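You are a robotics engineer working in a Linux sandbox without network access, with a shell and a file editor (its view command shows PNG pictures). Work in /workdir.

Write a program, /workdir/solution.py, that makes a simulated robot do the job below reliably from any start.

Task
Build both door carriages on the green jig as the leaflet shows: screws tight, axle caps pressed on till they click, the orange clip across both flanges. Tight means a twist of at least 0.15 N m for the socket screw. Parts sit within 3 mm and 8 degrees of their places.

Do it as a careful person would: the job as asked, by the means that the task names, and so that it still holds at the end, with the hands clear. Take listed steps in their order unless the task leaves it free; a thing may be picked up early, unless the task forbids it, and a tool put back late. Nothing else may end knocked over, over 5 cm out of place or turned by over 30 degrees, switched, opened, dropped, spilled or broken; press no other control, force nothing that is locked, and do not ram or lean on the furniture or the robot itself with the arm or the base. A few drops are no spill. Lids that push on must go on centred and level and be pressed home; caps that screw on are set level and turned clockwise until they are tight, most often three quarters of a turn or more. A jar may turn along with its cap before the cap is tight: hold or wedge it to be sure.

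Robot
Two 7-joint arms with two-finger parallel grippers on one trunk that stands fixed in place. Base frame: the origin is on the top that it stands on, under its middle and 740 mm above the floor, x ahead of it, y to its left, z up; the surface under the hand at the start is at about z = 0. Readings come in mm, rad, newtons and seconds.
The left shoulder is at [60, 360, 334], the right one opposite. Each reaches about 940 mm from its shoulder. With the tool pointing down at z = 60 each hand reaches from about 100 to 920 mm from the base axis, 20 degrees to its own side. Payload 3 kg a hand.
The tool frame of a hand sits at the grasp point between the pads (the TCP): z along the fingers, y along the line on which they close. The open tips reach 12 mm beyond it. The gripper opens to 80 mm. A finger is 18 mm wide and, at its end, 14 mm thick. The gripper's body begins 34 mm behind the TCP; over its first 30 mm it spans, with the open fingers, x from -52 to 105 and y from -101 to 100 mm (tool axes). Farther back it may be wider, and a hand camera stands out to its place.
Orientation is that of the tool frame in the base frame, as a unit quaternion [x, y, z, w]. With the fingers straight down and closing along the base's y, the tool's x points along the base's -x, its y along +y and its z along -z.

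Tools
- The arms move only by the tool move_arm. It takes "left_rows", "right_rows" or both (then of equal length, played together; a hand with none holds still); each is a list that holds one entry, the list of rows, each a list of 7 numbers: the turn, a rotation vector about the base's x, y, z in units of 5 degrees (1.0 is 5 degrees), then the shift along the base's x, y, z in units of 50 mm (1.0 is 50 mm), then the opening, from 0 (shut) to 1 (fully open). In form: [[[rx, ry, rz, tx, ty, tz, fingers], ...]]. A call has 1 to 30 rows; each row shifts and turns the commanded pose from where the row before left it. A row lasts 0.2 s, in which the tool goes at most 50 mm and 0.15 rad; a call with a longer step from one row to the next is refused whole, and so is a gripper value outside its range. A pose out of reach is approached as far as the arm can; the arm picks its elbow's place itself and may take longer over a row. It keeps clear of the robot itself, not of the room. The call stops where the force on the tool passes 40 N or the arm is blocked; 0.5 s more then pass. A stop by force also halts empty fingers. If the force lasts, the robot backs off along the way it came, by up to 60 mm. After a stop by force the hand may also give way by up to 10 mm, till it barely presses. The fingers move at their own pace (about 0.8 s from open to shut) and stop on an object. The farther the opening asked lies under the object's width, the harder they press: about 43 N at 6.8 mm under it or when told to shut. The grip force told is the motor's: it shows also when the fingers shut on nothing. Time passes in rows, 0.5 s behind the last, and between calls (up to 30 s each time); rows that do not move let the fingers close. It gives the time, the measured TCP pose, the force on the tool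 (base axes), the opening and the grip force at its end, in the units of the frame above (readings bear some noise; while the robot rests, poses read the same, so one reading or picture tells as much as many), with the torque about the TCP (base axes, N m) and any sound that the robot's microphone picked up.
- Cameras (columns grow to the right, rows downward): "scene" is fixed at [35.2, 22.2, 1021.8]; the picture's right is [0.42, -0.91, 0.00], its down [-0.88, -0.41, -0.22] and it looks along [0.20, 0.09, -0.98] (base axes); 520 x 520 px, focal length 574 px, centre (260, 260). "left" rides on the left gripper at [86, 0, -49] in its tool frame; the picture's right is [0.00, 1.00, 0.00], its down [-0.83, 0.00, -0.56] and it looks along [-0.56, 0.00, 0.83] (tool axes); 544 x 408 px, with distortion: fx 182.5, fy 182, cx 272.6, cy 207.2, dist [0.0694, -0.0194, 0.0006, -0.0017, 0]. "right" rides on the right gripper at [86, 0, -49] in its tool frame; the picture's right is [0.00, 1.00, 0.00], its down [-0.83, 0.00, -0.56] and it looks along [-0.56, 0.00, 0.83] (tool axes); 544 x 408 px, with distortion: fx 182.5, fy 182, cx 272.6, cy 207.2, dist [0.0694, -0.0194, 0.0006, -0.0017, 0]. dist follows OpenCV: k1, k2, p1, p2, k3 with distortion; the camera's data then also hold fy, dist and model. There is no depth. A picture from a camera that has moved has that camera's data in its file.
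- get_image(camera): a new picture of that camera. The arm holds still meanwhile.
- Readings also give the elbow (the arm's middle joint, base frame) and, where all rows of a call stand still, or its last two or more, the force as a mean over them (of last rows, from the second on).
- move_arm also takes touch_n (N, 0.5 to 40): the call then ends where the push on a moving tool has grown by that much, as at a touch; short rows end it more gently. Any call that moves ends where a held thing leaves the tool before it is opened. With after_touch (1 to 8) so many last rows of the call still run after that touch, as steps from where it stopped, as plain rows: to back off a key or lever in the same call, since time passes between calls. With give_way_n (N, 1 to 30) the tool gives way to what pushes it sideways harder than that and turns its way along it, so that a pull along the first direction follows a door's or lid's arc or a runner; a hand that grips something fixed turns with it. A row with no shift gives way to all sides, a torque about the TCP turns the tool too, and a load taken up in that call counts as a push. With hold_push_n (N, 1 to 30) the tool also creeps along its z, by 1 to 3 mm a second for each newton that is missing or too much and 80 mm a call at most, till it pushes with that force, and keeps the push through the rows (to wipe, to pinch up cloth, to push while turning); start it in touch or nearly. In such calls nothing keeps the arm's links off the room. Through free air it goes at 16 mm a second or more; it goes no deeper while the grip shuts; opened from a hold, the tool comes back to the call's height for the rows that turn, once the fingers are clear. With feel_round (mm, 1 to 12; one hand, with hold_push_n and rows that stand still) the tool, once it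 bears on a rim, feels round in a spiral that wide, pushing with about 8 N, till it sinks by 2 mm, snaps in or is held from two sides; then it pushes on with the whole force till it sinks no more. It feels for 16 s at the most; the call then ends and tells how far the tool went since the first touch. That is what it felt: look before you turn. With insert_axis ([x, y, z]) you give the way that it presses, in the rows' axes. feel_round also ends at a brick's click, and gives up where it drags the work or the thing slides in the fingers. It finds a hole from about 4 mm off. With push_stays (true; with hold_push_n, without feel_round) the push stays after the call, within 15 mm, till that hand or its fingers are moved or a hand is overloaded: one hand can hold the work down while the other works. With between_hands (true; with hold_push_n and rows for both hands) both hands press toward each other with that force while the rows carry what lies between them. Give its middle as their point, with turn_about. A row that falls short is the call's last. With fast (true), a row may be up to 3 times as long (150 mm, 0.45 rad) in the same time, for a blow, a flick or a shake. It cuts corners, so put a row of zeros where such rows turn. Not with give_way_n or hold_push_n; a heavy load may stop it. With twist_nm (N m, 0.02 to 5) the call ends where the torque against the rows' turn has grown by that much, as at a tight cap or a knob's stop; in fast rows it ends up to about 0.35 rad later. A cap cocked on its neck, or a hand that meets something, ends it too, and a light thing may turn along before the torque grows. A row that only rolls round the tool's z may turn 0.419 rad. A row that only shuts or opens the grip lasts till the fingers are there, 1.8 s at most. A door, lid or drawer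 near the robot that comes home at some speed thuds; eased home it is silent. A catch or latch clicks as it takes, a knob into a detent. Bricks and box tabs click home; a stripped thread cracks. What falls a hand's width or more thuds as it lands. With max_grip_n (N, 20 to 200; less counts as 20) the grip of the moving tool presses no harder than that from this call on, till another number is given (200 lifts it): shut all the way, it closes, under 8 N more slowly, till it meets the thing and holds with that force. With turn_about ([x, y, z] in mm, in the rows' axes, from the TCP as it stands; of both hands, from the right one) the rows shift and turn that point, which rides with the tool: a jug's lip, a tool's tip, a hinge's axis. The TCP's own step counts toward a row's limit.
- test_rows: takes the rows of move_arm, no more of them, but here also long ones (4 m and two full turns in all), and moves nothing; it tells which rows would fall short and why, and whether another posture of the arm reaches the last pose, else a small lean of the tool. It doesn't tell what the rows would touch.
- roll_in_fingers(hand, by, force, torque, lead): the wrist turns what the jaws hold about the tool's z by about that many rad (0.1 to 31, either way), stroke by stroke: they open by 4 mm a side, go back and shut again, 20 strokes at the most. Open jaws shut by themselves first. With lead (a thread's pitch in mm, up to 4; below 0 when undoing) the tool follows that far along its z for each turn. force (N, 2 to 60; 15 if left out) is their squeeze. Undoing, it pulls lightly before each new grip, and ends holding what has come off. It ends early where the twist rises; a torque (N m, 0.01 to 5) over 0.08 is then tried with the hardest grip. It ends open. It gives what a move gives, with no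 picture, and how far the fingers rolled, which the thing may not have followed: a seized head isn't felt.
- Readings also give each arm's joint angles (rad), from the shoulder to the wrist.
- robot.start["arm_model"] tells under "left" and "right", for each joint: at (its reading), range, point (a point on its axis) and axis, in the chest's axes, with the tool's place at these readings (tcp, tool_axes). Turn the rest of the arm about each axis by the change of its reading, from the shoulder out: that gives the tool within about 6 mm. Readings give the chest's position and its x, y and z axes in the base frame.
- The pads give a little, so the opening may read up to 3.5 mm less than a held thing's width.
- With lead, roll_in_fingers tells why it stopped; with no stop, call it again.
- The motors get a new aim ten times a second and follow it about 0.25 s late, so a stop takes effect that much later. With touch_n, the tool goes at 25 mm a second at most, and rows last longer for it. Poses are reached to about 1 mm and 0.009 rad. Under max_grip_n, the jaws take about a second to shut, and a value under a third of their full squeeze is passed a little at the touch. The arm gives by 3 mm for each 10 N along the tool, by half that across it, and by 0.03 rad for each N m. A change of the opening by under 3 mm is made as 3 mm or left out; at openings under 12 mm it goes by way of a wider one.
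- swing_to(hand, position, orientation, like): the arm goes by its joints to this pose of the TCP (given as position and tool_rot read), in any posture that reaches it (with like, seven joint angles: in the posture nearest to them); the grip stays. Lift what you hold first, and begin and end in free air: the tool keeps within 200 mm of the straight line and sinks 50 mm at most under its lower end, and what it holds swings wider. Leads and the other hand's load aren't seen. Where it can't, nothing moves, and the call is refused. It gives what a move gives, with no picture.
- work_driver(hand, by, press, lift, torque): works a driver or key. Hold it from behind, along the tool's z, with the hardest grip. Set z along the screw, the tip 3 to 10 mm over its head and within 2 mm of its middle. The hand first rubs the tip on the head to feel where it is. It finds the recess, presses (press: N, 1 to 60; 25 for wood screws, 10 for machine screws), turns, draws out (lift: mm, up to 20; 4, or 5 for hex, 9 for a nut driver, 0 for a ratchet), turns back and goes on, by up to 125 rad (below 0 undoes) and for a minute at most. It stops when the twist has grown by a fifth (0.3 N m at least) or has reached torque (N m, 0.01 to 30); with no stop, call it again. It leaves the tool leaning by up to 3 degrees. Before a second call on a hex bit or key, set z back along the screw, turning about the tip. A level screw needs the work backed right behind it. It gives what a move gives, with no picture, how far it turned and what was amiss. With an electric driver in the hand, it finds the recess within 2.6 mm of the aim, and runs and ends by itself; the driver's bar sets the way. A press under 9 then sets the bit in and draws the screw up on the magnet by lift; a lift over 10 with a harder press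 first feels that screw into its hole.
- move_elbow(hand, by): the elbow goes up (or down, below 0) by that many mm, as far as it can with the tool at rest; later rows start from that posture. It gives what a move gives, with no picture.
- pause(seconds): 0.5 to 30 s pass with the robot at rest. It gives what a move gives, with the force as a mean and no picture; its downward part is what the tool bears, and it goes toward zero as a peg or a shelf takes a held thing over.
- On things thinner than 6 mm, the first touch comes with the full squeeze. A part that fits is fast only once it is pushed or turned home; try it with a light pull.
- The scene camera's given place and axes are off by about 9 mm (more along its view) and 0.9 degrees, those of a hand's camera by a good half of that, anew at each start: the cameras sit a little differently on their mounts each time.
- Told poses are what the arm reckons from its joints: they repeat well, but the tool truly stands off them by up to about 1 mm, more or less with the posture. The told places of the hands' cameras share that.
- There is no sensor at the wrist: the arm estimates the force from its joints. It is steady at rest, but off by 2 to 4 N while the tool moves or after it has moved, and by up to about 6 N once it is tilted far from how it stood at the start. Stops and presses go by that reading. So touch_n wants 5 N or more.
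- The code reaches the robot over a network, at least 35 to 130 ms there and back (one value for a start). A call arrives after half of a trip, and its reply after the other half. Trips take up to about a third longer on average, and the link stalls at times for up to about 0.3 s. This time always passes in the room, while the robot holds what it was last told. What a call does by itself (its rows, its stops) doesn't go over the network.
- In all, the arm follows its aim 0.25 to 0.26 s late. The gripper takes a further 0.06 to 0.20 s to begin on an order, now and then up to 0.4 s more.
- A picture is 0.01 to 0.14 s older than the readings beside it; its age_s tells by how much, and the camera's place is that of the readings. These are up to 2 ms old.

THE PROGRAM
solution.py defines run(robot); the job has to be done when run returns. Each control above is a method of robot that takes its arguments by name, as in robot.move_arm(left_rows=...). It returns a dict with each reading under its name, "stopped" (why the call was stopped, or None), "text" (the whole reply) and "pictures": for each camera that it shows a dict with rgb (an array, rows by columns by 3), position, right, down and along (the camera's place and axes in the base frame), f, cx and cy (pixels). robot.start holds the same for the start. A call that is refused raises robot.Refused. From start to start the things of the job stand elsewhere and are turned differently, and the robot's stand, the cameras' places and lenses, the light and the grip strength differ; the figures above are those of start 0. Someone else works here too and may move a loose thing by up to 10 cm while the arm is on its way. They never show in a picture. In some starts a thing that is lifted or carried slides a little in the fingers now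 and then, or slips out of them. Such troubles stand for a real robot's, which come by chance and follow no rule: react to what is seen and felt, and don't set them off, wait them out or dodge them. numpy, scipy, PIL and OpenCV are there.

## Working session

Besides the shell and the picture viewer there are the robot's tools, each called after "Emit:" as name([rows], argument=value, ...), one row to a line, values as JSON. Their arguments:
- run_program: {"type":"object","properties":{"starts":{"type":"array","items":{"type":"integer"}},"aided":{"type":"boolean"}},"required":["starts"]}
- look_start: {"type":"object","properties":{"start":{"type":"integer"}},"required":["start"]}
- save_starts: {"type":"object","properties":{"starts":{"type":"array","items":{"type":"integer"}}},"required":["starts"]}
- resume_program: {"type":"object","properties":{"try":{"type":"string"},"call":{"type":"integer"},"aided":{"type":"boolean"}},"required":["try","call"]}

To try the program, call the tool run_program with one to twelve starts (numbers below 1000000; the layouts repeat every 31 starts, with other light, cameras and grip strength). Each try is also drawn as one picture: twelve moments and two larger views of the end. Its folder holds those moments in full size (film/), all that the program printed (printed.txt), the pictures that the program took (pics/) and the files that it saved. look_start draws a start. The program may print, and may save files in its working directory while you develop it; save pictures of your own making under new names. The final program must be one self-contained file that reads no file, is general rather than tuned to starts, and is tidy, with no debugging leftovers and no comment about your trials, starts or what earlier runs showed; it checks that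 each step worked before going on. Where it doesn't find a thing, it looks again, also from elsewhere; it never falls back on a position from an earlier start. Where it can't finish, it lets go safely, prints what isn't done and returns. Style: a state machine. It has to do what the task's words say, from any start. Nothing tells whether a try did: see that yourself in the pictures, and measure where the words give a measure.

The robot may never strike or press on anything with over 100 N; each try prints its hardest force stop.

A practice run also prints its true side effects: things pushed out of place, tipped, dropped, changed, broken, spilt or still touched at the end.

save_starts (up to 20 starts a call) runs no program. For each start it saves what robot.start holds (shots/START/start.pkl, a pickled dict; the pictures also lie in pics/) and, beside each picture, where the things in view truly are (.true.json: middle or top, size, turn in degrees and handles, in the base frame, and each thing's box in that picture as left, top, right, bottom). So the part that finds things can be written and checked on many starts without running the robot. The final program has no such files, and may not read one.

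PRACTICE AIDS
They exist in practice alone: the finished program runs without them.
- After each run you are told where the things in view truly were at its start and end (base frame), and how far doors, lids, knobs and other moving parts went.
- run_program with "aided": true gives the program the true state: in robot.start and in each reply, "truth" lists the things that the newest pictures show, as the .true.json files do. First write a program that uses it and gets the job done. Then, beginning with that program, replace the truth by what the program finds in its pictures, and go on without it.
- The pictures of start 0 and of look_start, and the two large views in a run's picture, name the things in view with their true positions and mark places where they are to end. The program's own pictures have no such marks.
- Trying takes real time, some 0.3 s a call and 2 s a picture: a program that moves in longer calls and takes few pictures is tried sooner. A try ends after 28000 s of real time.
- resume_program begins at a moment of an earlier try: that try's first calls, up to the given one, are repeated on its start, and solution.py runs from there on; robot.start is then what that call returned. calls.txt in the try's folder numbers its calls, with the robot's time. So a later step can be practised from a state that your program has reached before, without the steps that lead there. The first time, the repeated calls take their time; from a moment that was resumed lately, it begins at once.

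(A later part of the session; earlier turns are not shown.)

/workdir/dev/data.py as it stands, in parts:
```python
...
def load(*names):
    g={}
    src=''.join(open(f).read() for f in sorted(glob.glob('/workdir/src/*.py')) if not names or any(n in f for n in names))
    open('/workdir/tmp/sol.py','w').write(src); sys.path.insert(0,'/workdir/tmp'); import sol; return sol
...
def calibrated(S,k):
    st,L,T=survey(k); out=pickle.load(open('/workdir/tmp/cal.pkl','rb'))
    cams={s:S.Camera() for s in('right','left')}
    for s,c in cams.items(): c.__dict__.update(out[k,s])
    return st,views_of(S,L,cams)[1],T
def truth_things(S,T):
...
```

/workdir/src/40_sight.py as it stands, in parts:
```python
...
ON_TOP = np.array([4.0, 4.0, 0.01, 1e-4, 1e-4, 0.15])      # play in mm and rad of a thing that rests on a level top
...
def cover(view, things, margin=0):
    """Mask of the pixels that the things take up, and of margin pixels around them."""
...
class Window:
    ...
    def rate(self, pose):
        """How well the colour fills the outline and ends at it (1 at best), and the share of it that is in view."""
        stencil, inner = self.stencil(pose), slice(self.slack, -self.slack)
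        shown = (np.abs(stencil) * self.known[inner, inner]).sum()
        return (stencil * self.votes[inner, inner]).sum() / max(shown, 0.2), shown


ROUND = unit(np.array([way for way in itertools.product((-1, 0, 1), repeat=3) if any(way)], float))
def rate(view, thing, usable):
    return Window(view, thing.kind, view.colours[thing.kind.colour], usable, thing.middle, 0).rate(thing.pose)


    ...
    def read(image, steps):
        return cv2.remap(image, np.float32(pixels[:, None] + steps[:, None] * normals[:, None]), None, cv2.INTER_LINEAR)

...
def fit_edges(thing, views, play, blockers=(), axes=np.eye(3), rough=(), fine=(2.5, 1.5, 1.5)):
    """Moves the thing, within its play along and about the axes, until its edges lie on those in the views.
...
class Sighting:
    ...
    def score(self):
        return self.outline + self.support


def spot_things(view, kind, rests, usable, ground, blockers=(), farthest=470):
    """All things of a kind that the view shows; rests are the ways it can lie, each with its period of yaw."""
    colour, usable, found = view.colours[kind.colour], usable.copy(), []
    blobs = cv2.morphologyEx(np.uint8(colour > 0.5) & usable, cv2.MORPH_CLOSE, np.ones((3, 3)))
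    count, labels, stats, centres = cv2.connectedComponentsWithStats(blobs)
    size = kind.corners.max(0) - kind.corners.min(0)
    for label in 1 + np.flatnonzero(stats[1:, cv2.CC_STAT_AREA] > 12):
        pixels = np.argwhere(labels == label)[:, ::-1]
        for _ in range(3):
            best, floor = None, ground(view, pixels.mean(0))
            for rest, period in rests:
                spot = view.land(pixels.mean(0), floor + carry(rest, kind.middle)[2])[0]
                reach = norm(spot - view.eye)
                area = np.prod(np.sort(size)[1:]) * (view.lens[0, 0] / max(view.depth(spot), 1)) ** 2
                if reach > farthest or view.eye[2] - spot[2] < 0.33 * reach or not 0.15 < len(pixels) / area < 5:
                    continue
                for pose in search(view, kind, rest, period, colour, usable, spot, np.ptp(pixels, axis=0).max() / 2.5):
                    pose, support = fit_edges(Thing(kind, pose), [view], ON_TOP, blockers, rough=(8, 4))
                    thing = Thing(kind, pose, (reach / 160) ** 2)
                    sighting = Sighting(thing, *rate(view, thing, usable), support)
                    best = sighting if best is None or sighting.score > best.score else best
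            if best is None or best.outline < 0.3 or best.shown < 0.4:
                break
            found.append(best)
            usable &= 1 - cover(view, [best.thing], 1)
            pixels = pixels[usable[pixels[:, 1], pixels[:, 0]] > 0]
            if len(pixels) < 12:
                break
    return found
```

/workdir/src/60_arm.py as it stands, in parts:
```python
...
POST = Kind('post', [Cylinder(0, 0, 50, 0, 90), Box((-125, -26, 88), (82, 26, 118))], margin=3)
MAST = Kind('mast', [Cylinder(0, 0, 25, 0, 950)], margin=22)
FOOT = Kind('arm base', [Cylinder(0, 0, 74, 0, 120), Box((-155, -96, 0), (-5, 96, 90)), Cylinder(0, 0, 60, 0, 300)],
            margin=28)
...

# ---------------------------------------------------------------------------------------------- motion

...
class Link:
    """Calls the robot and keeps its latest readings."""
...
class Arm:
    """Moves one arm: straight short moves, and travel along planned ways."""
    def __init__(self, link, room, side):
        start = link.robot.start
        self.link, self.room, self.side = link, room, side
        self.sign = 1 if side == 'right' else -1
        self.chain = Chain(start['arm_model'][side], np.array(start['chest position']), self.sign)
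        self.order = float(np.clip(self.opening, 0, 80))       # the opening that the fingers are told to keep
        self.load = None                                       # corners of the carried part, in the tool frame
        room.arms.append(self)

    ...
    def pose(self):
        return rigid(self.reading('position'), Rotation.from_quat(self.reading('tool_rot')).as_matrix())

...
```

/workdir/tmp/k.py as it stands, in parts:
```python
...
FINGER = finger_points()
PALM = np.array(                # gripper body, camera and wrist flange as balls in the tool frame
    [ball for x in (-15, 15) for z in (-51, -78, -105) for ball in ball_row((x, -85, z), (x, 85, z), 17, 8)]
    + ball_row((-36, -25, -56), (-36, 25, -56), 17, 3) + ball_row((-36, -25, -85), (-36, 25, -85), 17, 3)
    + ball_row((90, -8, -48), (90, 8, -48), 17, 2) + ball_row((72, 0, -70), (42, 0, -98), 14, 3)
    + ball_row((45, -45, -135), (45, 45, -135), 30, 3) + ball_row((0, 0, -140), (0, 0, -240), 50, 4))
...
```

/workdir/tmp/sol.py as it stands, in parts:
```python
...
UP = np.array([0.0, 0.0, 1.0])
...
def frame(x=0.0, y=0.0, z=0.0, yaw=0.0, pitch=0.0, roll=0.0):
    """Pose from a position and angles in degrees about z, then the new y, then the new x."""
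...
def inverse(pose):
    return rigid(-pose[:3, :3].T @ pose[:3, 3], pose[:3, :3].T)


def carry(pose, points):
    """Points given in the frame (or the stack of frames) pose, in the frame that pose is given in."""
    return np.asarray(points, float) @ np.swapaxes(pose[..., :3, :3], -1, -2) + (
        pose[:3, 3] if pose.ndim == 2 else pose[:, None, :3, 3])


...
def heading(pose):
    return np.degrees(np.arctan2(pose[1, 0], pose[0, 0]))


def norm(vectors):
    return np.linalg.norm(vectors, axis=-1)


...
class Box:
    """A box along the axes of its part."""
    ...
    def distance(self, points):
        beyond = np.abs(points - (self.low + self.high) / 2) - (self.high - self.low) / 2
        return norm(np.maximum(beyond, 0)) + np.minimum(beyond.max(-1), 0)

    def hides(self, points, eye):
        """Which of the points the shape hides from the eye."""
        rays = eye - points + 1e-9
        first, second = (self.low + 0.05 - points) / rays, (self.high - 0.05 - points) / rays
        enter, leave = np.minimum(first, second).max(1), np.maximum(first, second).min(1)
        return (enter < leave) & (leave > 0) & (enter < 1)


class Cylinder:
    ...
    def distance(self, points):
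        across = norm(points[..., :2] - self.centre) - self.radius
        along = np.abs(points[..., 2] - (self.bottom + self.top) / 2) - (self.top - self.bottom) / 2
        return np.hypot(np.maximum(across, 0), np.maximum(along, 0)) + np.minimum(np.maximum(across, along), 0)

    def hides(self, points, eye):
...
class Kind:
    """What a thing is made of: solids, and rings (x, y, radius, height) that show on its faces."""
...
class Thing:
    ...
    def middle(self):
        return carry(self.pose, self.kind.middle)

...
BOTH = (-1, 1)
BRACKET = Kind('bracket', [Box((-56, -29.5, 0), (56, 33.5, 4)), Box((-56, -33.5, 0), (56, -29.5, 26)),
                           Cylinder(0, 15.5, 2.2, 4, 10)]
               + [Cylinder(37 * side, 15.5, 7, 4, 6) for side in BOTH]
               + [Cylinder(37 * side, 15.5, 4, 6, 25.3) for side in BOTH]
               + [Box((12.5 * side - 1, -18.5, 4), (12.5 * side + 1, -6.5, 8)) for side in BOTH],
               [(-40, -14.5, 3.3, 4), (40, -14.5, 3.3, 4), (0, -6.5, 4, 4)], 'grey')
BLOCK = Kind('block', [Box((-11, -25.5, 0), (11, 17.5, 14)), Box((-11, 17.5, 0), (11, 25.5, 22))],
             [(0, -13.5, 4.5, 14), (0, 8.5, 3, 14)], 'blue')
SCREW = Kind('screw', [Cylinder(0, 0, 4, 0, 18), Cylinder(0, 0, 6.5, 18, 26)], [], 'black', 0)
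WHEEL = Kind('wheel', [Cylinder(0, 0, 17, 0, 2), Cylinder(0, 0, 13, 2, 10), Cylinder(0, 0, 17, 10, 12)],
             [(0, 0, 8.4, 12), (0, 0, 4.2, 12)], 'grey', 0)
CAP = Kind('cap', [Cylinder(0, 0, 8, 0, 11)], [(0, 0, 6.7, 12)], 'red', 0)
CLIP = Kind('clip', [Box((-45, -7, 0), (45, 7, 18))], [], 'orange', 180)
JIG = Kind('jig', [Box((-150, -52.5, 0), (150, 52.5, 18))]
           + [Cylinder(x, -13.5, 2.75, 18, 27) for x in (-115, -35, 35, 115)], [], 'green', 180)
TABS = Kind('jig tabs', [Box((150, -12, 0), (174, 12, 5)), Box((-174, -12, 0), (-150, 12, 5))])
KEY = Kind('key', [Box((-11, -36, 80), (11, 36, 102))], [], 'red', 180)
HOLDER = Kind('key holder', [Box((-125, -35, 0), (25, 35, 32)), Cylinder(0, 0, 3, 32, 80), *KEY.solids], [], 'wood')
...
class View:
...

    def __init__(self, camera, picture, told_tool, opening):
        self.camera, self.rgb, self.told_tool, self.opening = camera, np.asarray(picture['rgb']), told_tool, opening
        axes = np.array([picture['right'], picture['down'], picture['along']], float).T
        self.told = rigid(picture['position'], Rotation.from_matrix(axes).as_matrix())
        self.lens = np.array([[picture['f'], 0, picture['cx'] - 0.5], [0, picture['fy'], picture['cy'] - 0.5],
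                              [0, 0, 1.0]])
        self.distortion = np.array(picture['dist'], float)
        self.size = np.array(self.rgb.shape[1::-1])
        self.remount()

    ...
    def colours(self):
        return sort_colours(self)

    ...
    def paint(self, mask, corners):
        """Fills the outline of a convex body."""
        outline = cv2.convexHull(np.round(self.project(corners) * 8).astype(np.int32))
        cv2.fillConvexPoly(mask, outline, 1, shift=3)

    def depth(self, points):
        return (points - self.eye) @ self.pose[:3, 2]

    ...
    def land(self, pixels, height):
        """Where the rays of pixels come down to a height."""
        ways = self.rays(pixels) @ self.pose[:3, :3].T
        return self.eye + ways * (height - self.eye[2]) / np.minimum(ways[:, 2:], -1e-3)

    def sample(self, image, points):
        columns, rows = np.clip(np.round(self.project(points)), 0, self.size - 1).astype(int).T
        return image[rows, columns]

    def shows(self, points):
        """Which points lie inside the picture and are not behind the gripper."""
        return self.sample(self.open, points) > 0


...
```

```bash
cd /workdir; python3 - <<'EOF'
s=open('/workdir/src/60_arm.py').read()
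a=s.index("# ---------------------------------------------------------------------------------------------- motion")
open('/workdir/src/60_arm.py','w').write("\n"+s[a:])
EOF
cat > src/55_room.py <<'EOF'

# ------------------------------------------------------------------------------------------------ room

FAR = 30.0                      # clearances are worked out up to this distance
UNSEEN = Kind('unseen things', [Box((-100, -900, 0), (900, 900, 108))])
UNSEEN_LEAFLET = Kind('unseen leaflet', [Box((0, -700, -300), (400, 700, 310))])


class Room:
    """What is known of the things around the robot, and how much room they leave to an arm."""

    def __init__(self):
        self.arms = []
        self.body = [Thing(POST, frame()), Thing(MAST, frame(-12, 0, 103, pitch=-10.5))]
        self.fixtures = [Thing(UNSEEN, frame()), Thing(UNSEEN_LEAFLET, frame(470) @ LEAN)]
        self.jig = None
        self.loose = []                         # parts that lie about
        self.fitted = []                        # parts that are in their places on the jig

    @property
    def things(self):
        return self.fixtures + self.loose + self.fitted + ([self.jig] if self.jig else [])

    def learn_fixtures(self, views):
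        """Finds the jig, the leaflet and the key in its holder; tells whether they were all there."""
        jig, key = find_fixture(JIG, views), find_fixture(KEY, views)
        leaflet = find_leaflet(views)
        if jig is None or leaflet is None:
            return False
        if jig.pose[0, 1] < 0:
            jig.pose = jig.pose @ frame(yaw=180)            # the side for the flanges is marked toward the robot
        self.jig, upright = jig, leaflet.pose @ inverse(LEAN)
        self.fixtures = [leaflet, Thing(STAND, upright), Thing(WALL, frame(upright[0, 3])), Thing(TABS, jig.pose)]
        if key is None:
            return False
        near = sorted(views, key=lambda view: norm(view.eye - key.middle))[:6]
        fits = [fit_edges(Thing(HOLDER, key.pose @ frame(yaw=yaw)), near, ON_TOP / 2, [key], fine=(5, 3, 2, 1.5))
                for yaw in (0, 180)]
        self.fixtures += [key, Thing(HOLDER, max(fits, key=lambda fit: fit[1])[0])]
        return True

    def ground(self, view, pixel):
        """Height of the top that a thing seen at this pixel lies on."""
        for thing in self.things:
            if thing.kind in (JIG, BRACKET, BLOCK, CLIP, WHEEL, HOLDER) and thing not in self.fitted:
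                base = thing.kind.solids[-1 if thing.kind is WHEEL else 0]
                top = carry(thing.pose, base.corners)[:, 2].max()
                spot = view.land(pixel, top + 5)[0] - 5 * UP
                if base.distance(carry(inverse(thing.pose), spot)) < 1.5:
                    return top
        return 0.0

    def usable(self, view):
        """Mask of the pixels in which loose parts may be looked for."""
        hidden = cover(view, self.fixtures + self.body + self.fitted + [arm.foot for arm in self.arms], 2)
        for ball in view.others:
            points = ball[:3] + ball[3] * ROUND
            if view.depth(points).min() > 10:
                view.paint(hidden, points)
        return view.open & (1 - hidden)

    def observe(self, view):
        """Brings the list of loose parts up to date with a picture; gives the parts that it shows."""
        usable, shown = self.usable(view), []
        for kind, rests in RESTS.items():
            known = [thing for thing in self.loose if thing.kind is kind]
            solid = [thing for thing in self.things if thing.kind is not kind]
            ground = self.ground if kind is SCREW else self.table_or_jig
            sightings = [seen for seen in spot_things(view, kind, rests, usable, ground, solid) if seen.sound]
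            for seen in sorted(sightings, key=lambda seen: -seen.score):
                same = min(known, key=lambda thing: norm(thing.middle - seen.thing.middle), default=None)
                apart = np.inf if same is None else norm(same.middle - seen.thing.middle)
                if apart > max(0.7 * kind.radius, 24 * (kind is SCREW)) + 3:
                    self.loose.append(seen.thing)
                    shown.append(seen.thing)
                    continue
                if seen.thing.doubt < 1.2 * same.doubt or apart > 2 + 2 * seen.thing.doubt:
                    same.pose, same.doubt = seen.thing.pose, seen.thing.doubt
                known.remove(same)
                shown.append(same)
            for thing in known:
                if self.is_gone(thing, view, usable):
                    self.loose.remove(thing)
            if kind is BRACKET:
                usable &= 1 - cover(view, [thing for thing in shown if thing.kind is kind]) * (view.colours['black'] < 0.2)
        return shown

    def table_or_jig(self, view, pixel):
        top = self.jig.kind.solids[0]
        on_jig = top.distance(carry(inverse(self.jig.pose), view.land(pixel, top.high[2] + 6)[0] - 6 * UP)) < 0.1
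        return top.high[2] if on_jig else 0.0

    def is_gone(self, thing, view, usable):
        """Whether the view looks well at the thing's place and does not show it there."""
        if norm(thing.middle - view.eye) > 330 or not view.shows(thing.middle[None])[0]:
            return False
        others = [other for other in self.loose if other is not thing and other.hides(thing.middle[None], view.eye)[0]]
        outline, shown = rate(view, thing, usable)
        return not others and shown > 0.7 and outline < (0.4 if norm(thing.middle - view.eye) < 200 else 0.1)

    @staticmethod
    def hand_balls(opening, load):
        """Fingers, carried part and gripper in the tool frame, swollen by the room that each of them needs."""
        finger = FINGER + [0, opening / 2, 0]
        small = [finger, finger * [1, -1, 1]] + ([] if load is None else [load])
        small = np.vstack(small)
        return np.c_[small, np.full(len(small), 1.0)], PALM + [0, 0, 0, 6]

    def clearance(self, arm, joints, opening, load=None, skip=()):
        """For each posture, the room left around the arm in mm; below 0 it is too close to something."""
        poses, limbs = arm.chain.limbs(joints)
        small, palm = self.hand_balls(opening, load)
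        hand = np.vstack([small, palm])
        centres = np.concatenate([carry(poses, hand[:, :3]), limbs[:, :, :3]], 1)
        radii = np.r_[hand[:, 3], limbs[0, :, 3] + 8]
        big = slice(len(small), None)
        room = np.full(centres.shape[:2], FAR)
        room[:, big] = np.minimum(centres[:, big, 2] - radii[big], FAR)
        room[:, :len(small)][centres[:, :len(small), 2] < -0.5] = -1
        for thing in self.things + self.body + [other.foot for other in self.arms]:
            if thing in skip:
                continue
            reach = thing.kind.radius + thing.kind.margin + radii + FAR
            near = ((centres - thing.middle) ** 2).sum(-1) < reach ** 2
            if thing is arm.foot:
                near[:, len(hand):len(hand) + 16] = False
            if near.any():
                left = thing.distance(centres[near]) - np.broadcast_to(radii, near.shape)[near]
                room[near] = np.minimum(room[near], left)
        least = room.min(1)
        palms = slice(len(small), len(hand))
        apart = norm(centres[:, palms, None] - limbs[:, None, :9, :3]) - radii[palms, None] - limbs[0, :9, 3]
        least = np.minimum(least, apart.min((1, 2)) - 16)
        for other in self.arms:
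            if other is not arm:
                balls = other.balls()
                balls = balls[norm(balls[:, None, :3] - centres[:, -30::2].reshape(-1, 3)).min(1) < 330]
                if len(balls):
                    apart = norm(centres[:, big, None] - balls[:, :3]) - radii[big, None] - balls[:, 3]
                    least = np.minimum(least, apart.min((1, 2)) - 18)
        return least


def find_fixture(kind, views):
    """The one thing of its kind that stands on the table, fitted to all views."""
    sightings = [seen for view in views for seen in spot_things(view, kind, [(LEVEL, 180)], view.open, lambda *_: 0.0)]
    best = sorted(sightings, key=lambda seen: -seen.score * seen.shown)[:3]
    fits = [fit_edges(seen.thing, views, ON_TOP, rough=(6, 3)) for seen in best if seen.outline > 0.6]
    return Thing(kind, max(fits, key=lambda fit: fit[1])[0]) if fits else None


def find_leaflet(views):
    """The leaflet, from where its paper ends at the bottom and at the sides."""
    across, up = np.linspace(-190, 190, 16), np.linspace(30, 130, 4)
    inside = carry(LEAN, [(0, y, 14) for y in across] + [(0, 196 * side, z) for z in up for side in BOTH])
    outside = np.vstack([[(-14, y, 0) for y in across], carry(LEAN, [(0, 224 * side, z) for z in up for side in BOTH])])
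    places = np.array([(x, y, 0) for x in range(440, 660, 8) for y in range(-340, 400, 12)], float)
    votes = np.zeros(len(places))
    for view in views:
        if view.eye[0] > 250 and view.pose[0, 2] > 0.1:
            image = (2 * view.colours['paper'] - 1) * view.open
            for points, sign in ((inside, 1), (outside, -1)):
                votes += sign * view.sample(image, (places[:, None] + points).reshape(-1, 3)).reshape(len(places), -1).sum(1)
    if votes.max() < 40:
        return None
    start = Thing(LEAFLET, frame(*places[votes.argmax()]) @ LEAN)
    near = [view for view in views if norm(view.eye - start.pose[:3, 3]) < 480]
    return Thing(LEAFLET, fit_edges(start, near, ON_TOP * 2, rough=(14, 8, 4), fine=())[0])
EOF
python3 - <<'EOF'
s=open('/workdir/src/40_sight.py').read()
s=s.replace("""        return self.outline + self.support
""","""        return self.outline + self.support

    @property
    def sound(self):
        return self.outline > 0.5 and self.shown > 0.55 and self.score > 0.9
""")
s=s.replace("thing = Thing(kind, pose, (reach / 160) ** 2)\n                    sighting = Sighting(thing, *rate(view, thing, usable), support)","outline, shown = rate(view, Thing(kind, pose), usable)\n                    sighting = Sighting(Thing(kind, pose, (reach / 200 / max(shown, 0.1)) ** 2), outline, shown, support)")
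open('/workdir/src/40_sight.py','w').write(s)
s=open('/workdir/src/30_camera.py').read()
s=s.replace("def __init__(self, camera, picture, told_tool, opening):","def __init__(self, camera, picture, told_tool, opening, others=()):")
s=s.replace("        axes = np.array([picture","        self.others = others                    # balls that cover the other arm\n        axes = np.array([picture")
open('/workdir/src/30_camera.py','w').write(s)
s=open('/workdir/src/60_arm.py').read()
s=s.replace("        self.order = float(np.clip(self.opening","        self.foot = Thing(FOOT, frame(*self.chain.shoulder[:2]))\n        self.order = float(np.clip(self.opening")
open('/workdir/src/60_arm.py','w').write(s)
EOF
cat > tmp/t2.py <<'EOF'
import sys; sys.path.insert(0,'/workdir/dev')
from data import *
S=load(); np.set_printoptions(suppress=True,linewidth=200,precision=1)
from sol import *
stat={}; sp=S.spot_things; cur={}
def spy(view,kind,*a,**k):
    r=sp(view,kind,*a,**k)
    if kind in RESTS:
        for s in r:
            d=min(norm(t.middle-s.thing.middle) for t in cur['TH'] if t.kind is kind)
            stat.setdefault((kind.name,d<kind.radius*.5+6),[]).append((s.outline,s.shown,s.support,s.score,d,norm(s.thing.middle-view.eye),s.sound))
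    return r
S.spot_things=spy
for k in map(int,sys.argv[1:]) if sys.argv[1:] else range(12):
    st,V,T=calibrated(S,k); TH=cur['TH']=truth_things(S,T); t0=time.time()
    class R: start=st
    link=Link(R); room=Room(); arms=[Arm(link,room,s) for s in ('right','left')]
    ok=room.learn_fixtures(V); t1=time.time()
    lf=[t for t in T if t['name']=='leaflet' and t['centre'][0]<800][0]; L=room.fixtures[1].pose@frame(96.5)
    h=[t for t in TH if t.kind is HOLDER][0]; H=room.fixtures[-1].pose@frame(-50)
    for v in V: room.observe(v)
    print(k,ok,'leaflet',L[:2,3]-lf['centre'][:2],round(heading(L)-90-lf['yaw'],1),'holder',H[:2,3]-h.pose[:2,3],round(heading(H)-heading(h.pose),1),'time',round(t1-t0,1),round(time.time()-t1,1),end=' ')
    left=list(room.loose); errs=[]
    for t in TH:
        if t.kind not in RESTS: continue
        m=min([o for o in left if o.kind is t.kind],key=lambda o:norm(o.middle-t.middle),default=None)
        if m is None or norm(m.middle-t.middle)>12: print('\n   MISSED',t.kind.name,t.middle,end=''); continue
        left.remove(m); d=norm(m.middle-t.middle); errs.append(d); p=t.kind.period
        a=(heading(m.pose)-heading(t.pose)+p/2)%p-p/2 if p else 0
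        if d>2.2 or abs(a)>3: print('\n   off',t.kind.name,t.middle,m.middle-t.middle,round(a),round(m.doubt,1),end='')
    for o in left: print('\n   FALSE',o.kind.name,o.middle,round(o.doubt,1),end='')
    print(' median',np.median(errs).round(2))
np.set_printoptions(precision=2)
for key in sorted(stat):
    a=np.array(stat[key]); print(key,len(a),'sound',a[:,6].sum(),'outline',np.percentile(a[:,0],[5,50,95]),'support',np.percentile(a[:,2],[5,50,95]),'score',np.percentile(a[:,3],[5,50,95]))
EOF
python3 tmp/t2.py
```

```text
0 True leaflet [ 1.8 -0.3] 0.3 holder [-0.5 -0.2] -0.5 time 1.2 4.3  median 0.98
1 True leaflet [ 2.2 -1.6] 0.2 holder [-0.3 -0.3] 0.1 time 1.1 3.9 
   off screw [ 145. -163.   22.] [0.6 2.4 1.1] 0 3.0
   FALSE screw [190.1 521.6   5.4] 2.8 median 0.77
2 True leaflet [2.8 0.2] -0.3 holder [-1.1  0.4] 0.2 time 1.1 3.8 
   MISSED block [ 575. -232.   11.] median 0.79
3 True leaflet [ 2.8 -1.3] -0.3 holder [-0.5 -1.2] 0.1 time 1.1 4.0 
   off bracket [271. 306.  13.] [ 1.6 -1.8 -0. ] 0 1.7 median 0.82
4 True leaflet [4.1 3.9] 0.4 holder [1.  0.2] -0.4 time 1.0 3.8 
   off wheel [143.  260.    5.8] [ 0.3  2.3 -0. ] 0 2.0
   off bracket [321. 376.  13.] [-0.9  2.5 -0. ] 1 1.8
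   off block [449.  99.  11.] [-0.2  2.2 -0. ] 0 0.7
   off wheel [498.  328.    5.8] [-0.4  2.3 -0. ] 0 2.5
   off cap [500.   48.    5.1] [-1.7  2.9 -0. ] 0 1.7
   off cap [180.   -7.    5.1] [-0.7  2.8 -0. ] 0 2.0
   FALSE wheel [458.4 521.5   5.8] 13.6
   FALSE wheel [398.8 224.6  23.4] 5.7 median 1.95
5 True leaflet [ 2.2 -1.7] 0.4 holder [-0.1 -0.5] 0.5 time 1.2 4.2  median 1.01
6 True leaflet [ 3.3 -0.4] 0.1 holder [-0.7 -0.5] 0.1 time 1.1 4.9 
   off bracket [172. 183.  13.] [ 0.5 -2.2 -0. ] 0 1.7
   off bracket [210. 602.  13.] [ 1.3 -1.9 -0. ] 0 1.8
   off wheel [465.  285.    5.8] [ 1.4 -1.8 -0. ] 0 1.8
   FALSE screw [ 129.3 -463.6    5.4] 2.1
   FALSE screw [ 143.4 -470.5    5.4] 5.4
   FALSE screw [ 193.2 -496.9    5.4] 2.5
   FALSE bracket [183.1 187.8  30.6] 5.9 median 1.23
7 True leaflet [3.4 1.8] 0.1 holder [0.6 0. ] 0.1 time 1.1 4.1 
   MISSED bracket [507. 527.  13.]
   FALSE screw [ 125.  -463.6    5.4] 2.0
   FALSE screw [ 538.2 -497.4    5.4] 3.1
   FALSE screw [ 195.1 -501.3    5.4] 2.4
   FALSE bracket [520.4 540.1  13. ] 4.1 median 1.12
8 True leaflet [2.3 0.5] 0.5 holder [-0.5  0.3] -0.0 time 1.1 4.4 
   FALSE wheel [492.7 110.3  23.4] 2.4 median 1.01
9 True leaflet [1.3 0.7] 0.5 holder [-1.4  0.1] 0.2 time 1.2 4.1 
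   off block [ 504. -226.   11.] [-2.1  1.  -0. ] 0 1.6
   FALSE wheel [408.5 187.6  23.4] 7.9 median 0.99
10 True leaflet [2.4 1.9] -0.2 holder [0.8 0.3] 0.1 time 1.2 4.2  median 0.74
11 True leaflet [ 2.3 -0.5] 0.0 holder [-0.3  0.6] 0.1 time 1.1 4.6 
   off bracket [424. 190.  13.] [ 0.8 -3.5 -0. ] 0 1.1
   FALSE wheel [406.1 -65.5  23.4] 1.5 median 0.76
('block', np.True_) 209 sound 193.0 outline [0.73 0.81 0.88] support [0.5  0.66 0.77] score [1.29 1.46 1.6 ]
('bracket', np.False_) 29 sound 0.0 outline [0.41 0.63 0.76] support [0.   0.03 0.08] score [0.43 0.64 0.83]
('bracket', np.True_) 171 sound 137.0 outline [0.5  0.85 0.95] support [0.19 0.53 0.7 ] score [0.85 1.35 1.63]
('cap', np.True_) 421 sound 401.0 outline [0.75 0.84 0.89] support [0.61 0.72 0.79] score [1.4  1.56 1.66]
('clip', np.True_) 129 sound 118.0 outline [0.73 0.84 0.9 ] support [0.62 0.79 0.88] score [1.44 1.61 1.74]
('screw', np.False_) 62 sound 10.0 outline [0.33 0.45 0.65] support [0.14 0.27 0.66] score [0.51 0.7  1.29]
('screw', np.True_) 201 sound 186.0 outline [0.5  0.66 0.77] support [0.49 0.62 0.71] score [1.07 1.27 1.45]
('wheel', np.False_) 136 sound 26.0 outline [0.32 0.5  0.8 ] support [0.08 0.18 0.39] score [0.46 0.66 1.16]
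('wheel', np.True_) 288 sound 278.0 outline [0.71 0.81 0.86] support [0.47 0.62 0.83] score [1.22 1.43 1.67]
```

```bash
cd /workdir; cat > tmp/t3.py <<'EOF'
import sys; sys.path.insert(0,'/workdir/dev')
from data import *
S=load(); np.set_printoptions(suppress=True,linewidth=200,precision=1)
from sol import *
J=pickle.load(open('tmp/jigs.pkl','rb'))
for k,side in ((4,'left'),(6,'left'),(7,'right'),(8,'left')):
    st,V,T=calibrated(S,k); TH=[t for t in truth_things(S,T) if t.kind in (CAP,WHEEL,BLOCK,BRACKET,CLIP)]
    jig=Thing(JIG,frame(*(np.round((J[k][:2,3]-[15,30])/50)*50+[15,30]),0,-90))
    print(k,side,'fingers',[v for v in V if v.side==side][0].camera.fingers[:3,3])
    for v in V:
        if v.side!=side: continue
        E=[]
        for t in TH+[jig]:
            if norm(t.middle-v.eye)<360 and v.shows(t.middle[None])[0]:
                p,s=fit_edges(t,[v],ON_TOP,[o for o in TH if o is not t],rough=(5,))
                if s>0.45: E.append(p[:2,3]-t.pose[:2,3])
        if E: print('   ',v.tool[:3,3].round(),'yaw',round(heading(v.tool@frame(pitch=180))),len(E),np.mean(E,0),np.std(E,0))
EOF
python3 tmp/t3.py
```

```text
4 left fingers [-0.3  1.  -0.5]
    [269. 561. 190.] yaw 45 3 [-0.8  1.8] [0.4 0.5]
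    [380. 591. 201.] yaw 20 3 [-0.9  1.8] [0.2 0.5]
    [421. 381. 201.] yaw 0 5 [-0.5  2. ] [0.3 0.5]
    [330. 291. 190.] yaw -15 5 [-0.5  2.4] [0.5 0.3]
    [400. 201. 140.] yaw 50 3 [-0.9  2.6] [0.6 0.4]
    [400.  81. 200.] yaw 0 4 [-0.2  2.6] [0.4 0.2]
    [361.  59. 136.] yaw -170 5 [0.  2.4] [0.2 0.5]
    [330. 110. 130.] yaw -85 5 [-0.5  2.9] [0.8 0.6]
    [161. 101. 191.] yaw -65 3 [0.2 2.9] [0.2 0.5]
    [291. -51. 180.] yaw -110 5 [-0.6  2.6] [0.6 0.2]
6 left fingers [ 0.6 -1.7  1. ]
    [271. 558. 189.] yaw 45 3 [ 1.1 -1.9] [0.4 0.3]
    [379. 589. 199.] yaw 20 3 [ 0.9 -1.8] [0.3 0.2]
    [420. 378. 200.] yaw 0 5 [ 1.  -1.6] [0.2 0.3]
    [329. 289. 190.] yaw -15 5 [ 1.2 -1.8] [0.4 0.3]
    [401. 198. 139.] yaw 50 5 [ 1.2 -1.5] [0.3 0.3]
    [399.  78. 200.] yaw 0 6 [ 0.8 -1.6] [0.3 0.4]
    [361.  63. 134.] yaw -170 6 [ 0.6 -1.2] [0.3 0.4]
    [328. 110. 129.] yaw -85 6 [ 0.6 -1.3] [0.2 0.3]
    [158. 100. 190.] yaw -65 3 [ 0.9 -1.7] [0.4 0.5]
    [289. -49. 179.] yaw -110 5 [ 0.6 -1.7] [0.2 0.6]
7 right fingers [0.2 0.5 0.4]
    [ 270. -559.  190.] yaw -45 1 [ 0.5 -0.7] [0. 0.]
    [ 419. -379.  200.] yaw 0 1 [ 0.5 -0.4] [0. 0.]
    [ 330. -290.  190.] yaw 15 1 [0.4 0.1] [0. 0.]
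    [ 400. -199.  140.] yaw -50 3 [ 0.8 -0.3] [0.1 0.4]
    [400. -80. 199.] yaw 0 5 [ 0.8 -0.3] [0.2 0.3]
    [360. -60. 135.] yaw 170 8 [ 1.  -0.3] [0.4 0.3]
    [ 329. -110.  130.] yaw 84 5 [ 0.7 -0.4] [0.4 0.3]
    [ 160. -100.  191.] yaw 65 3 [0.9 0. ] [0.2 0.4]
    [289.  50. 179.] yaw 110 7 [0.7 0. ] [0.3 0.4]
8 left fingers [ 0.5 -0.3  0.6]
    [270. 559. 190.] yaw 45 4 [ 0.  -0.9] [0.3 0.3]
    [379. 590. 199.] yaw 20 3 [ 0.  -0.8] [0.4 0.4]
    [419. 379. 200.] yaw 0 4 [ 0.2 -0.8] [0.3 0.3]
    [329. 291. 190.] yaw -15 6 [ 0.2 -0.4] [0.4 0.4]
    [400. 199. 140.] yaw 50 4 [ 0.1 -1. ] [0.2 0.3]
    [400.  80. 200.] yaw 0 7 [ 0.2 -1.1] [0.2 0.2]
    [360.  59. 134.] yaw -170 6 [ 0.4 -0.8] [0.5 0.2]
    [330. 111. 129.] yaw -85 6 [ 0.5 -0.6] [0.5 0.4]
    [160. 101. 190.] yaw -65 3 [-0.2 -1.1] [0.4 0.3]
    [290. -49. 180.] yaw -110 6 [ 0.1 -0.7] [0.5 0.3]
```

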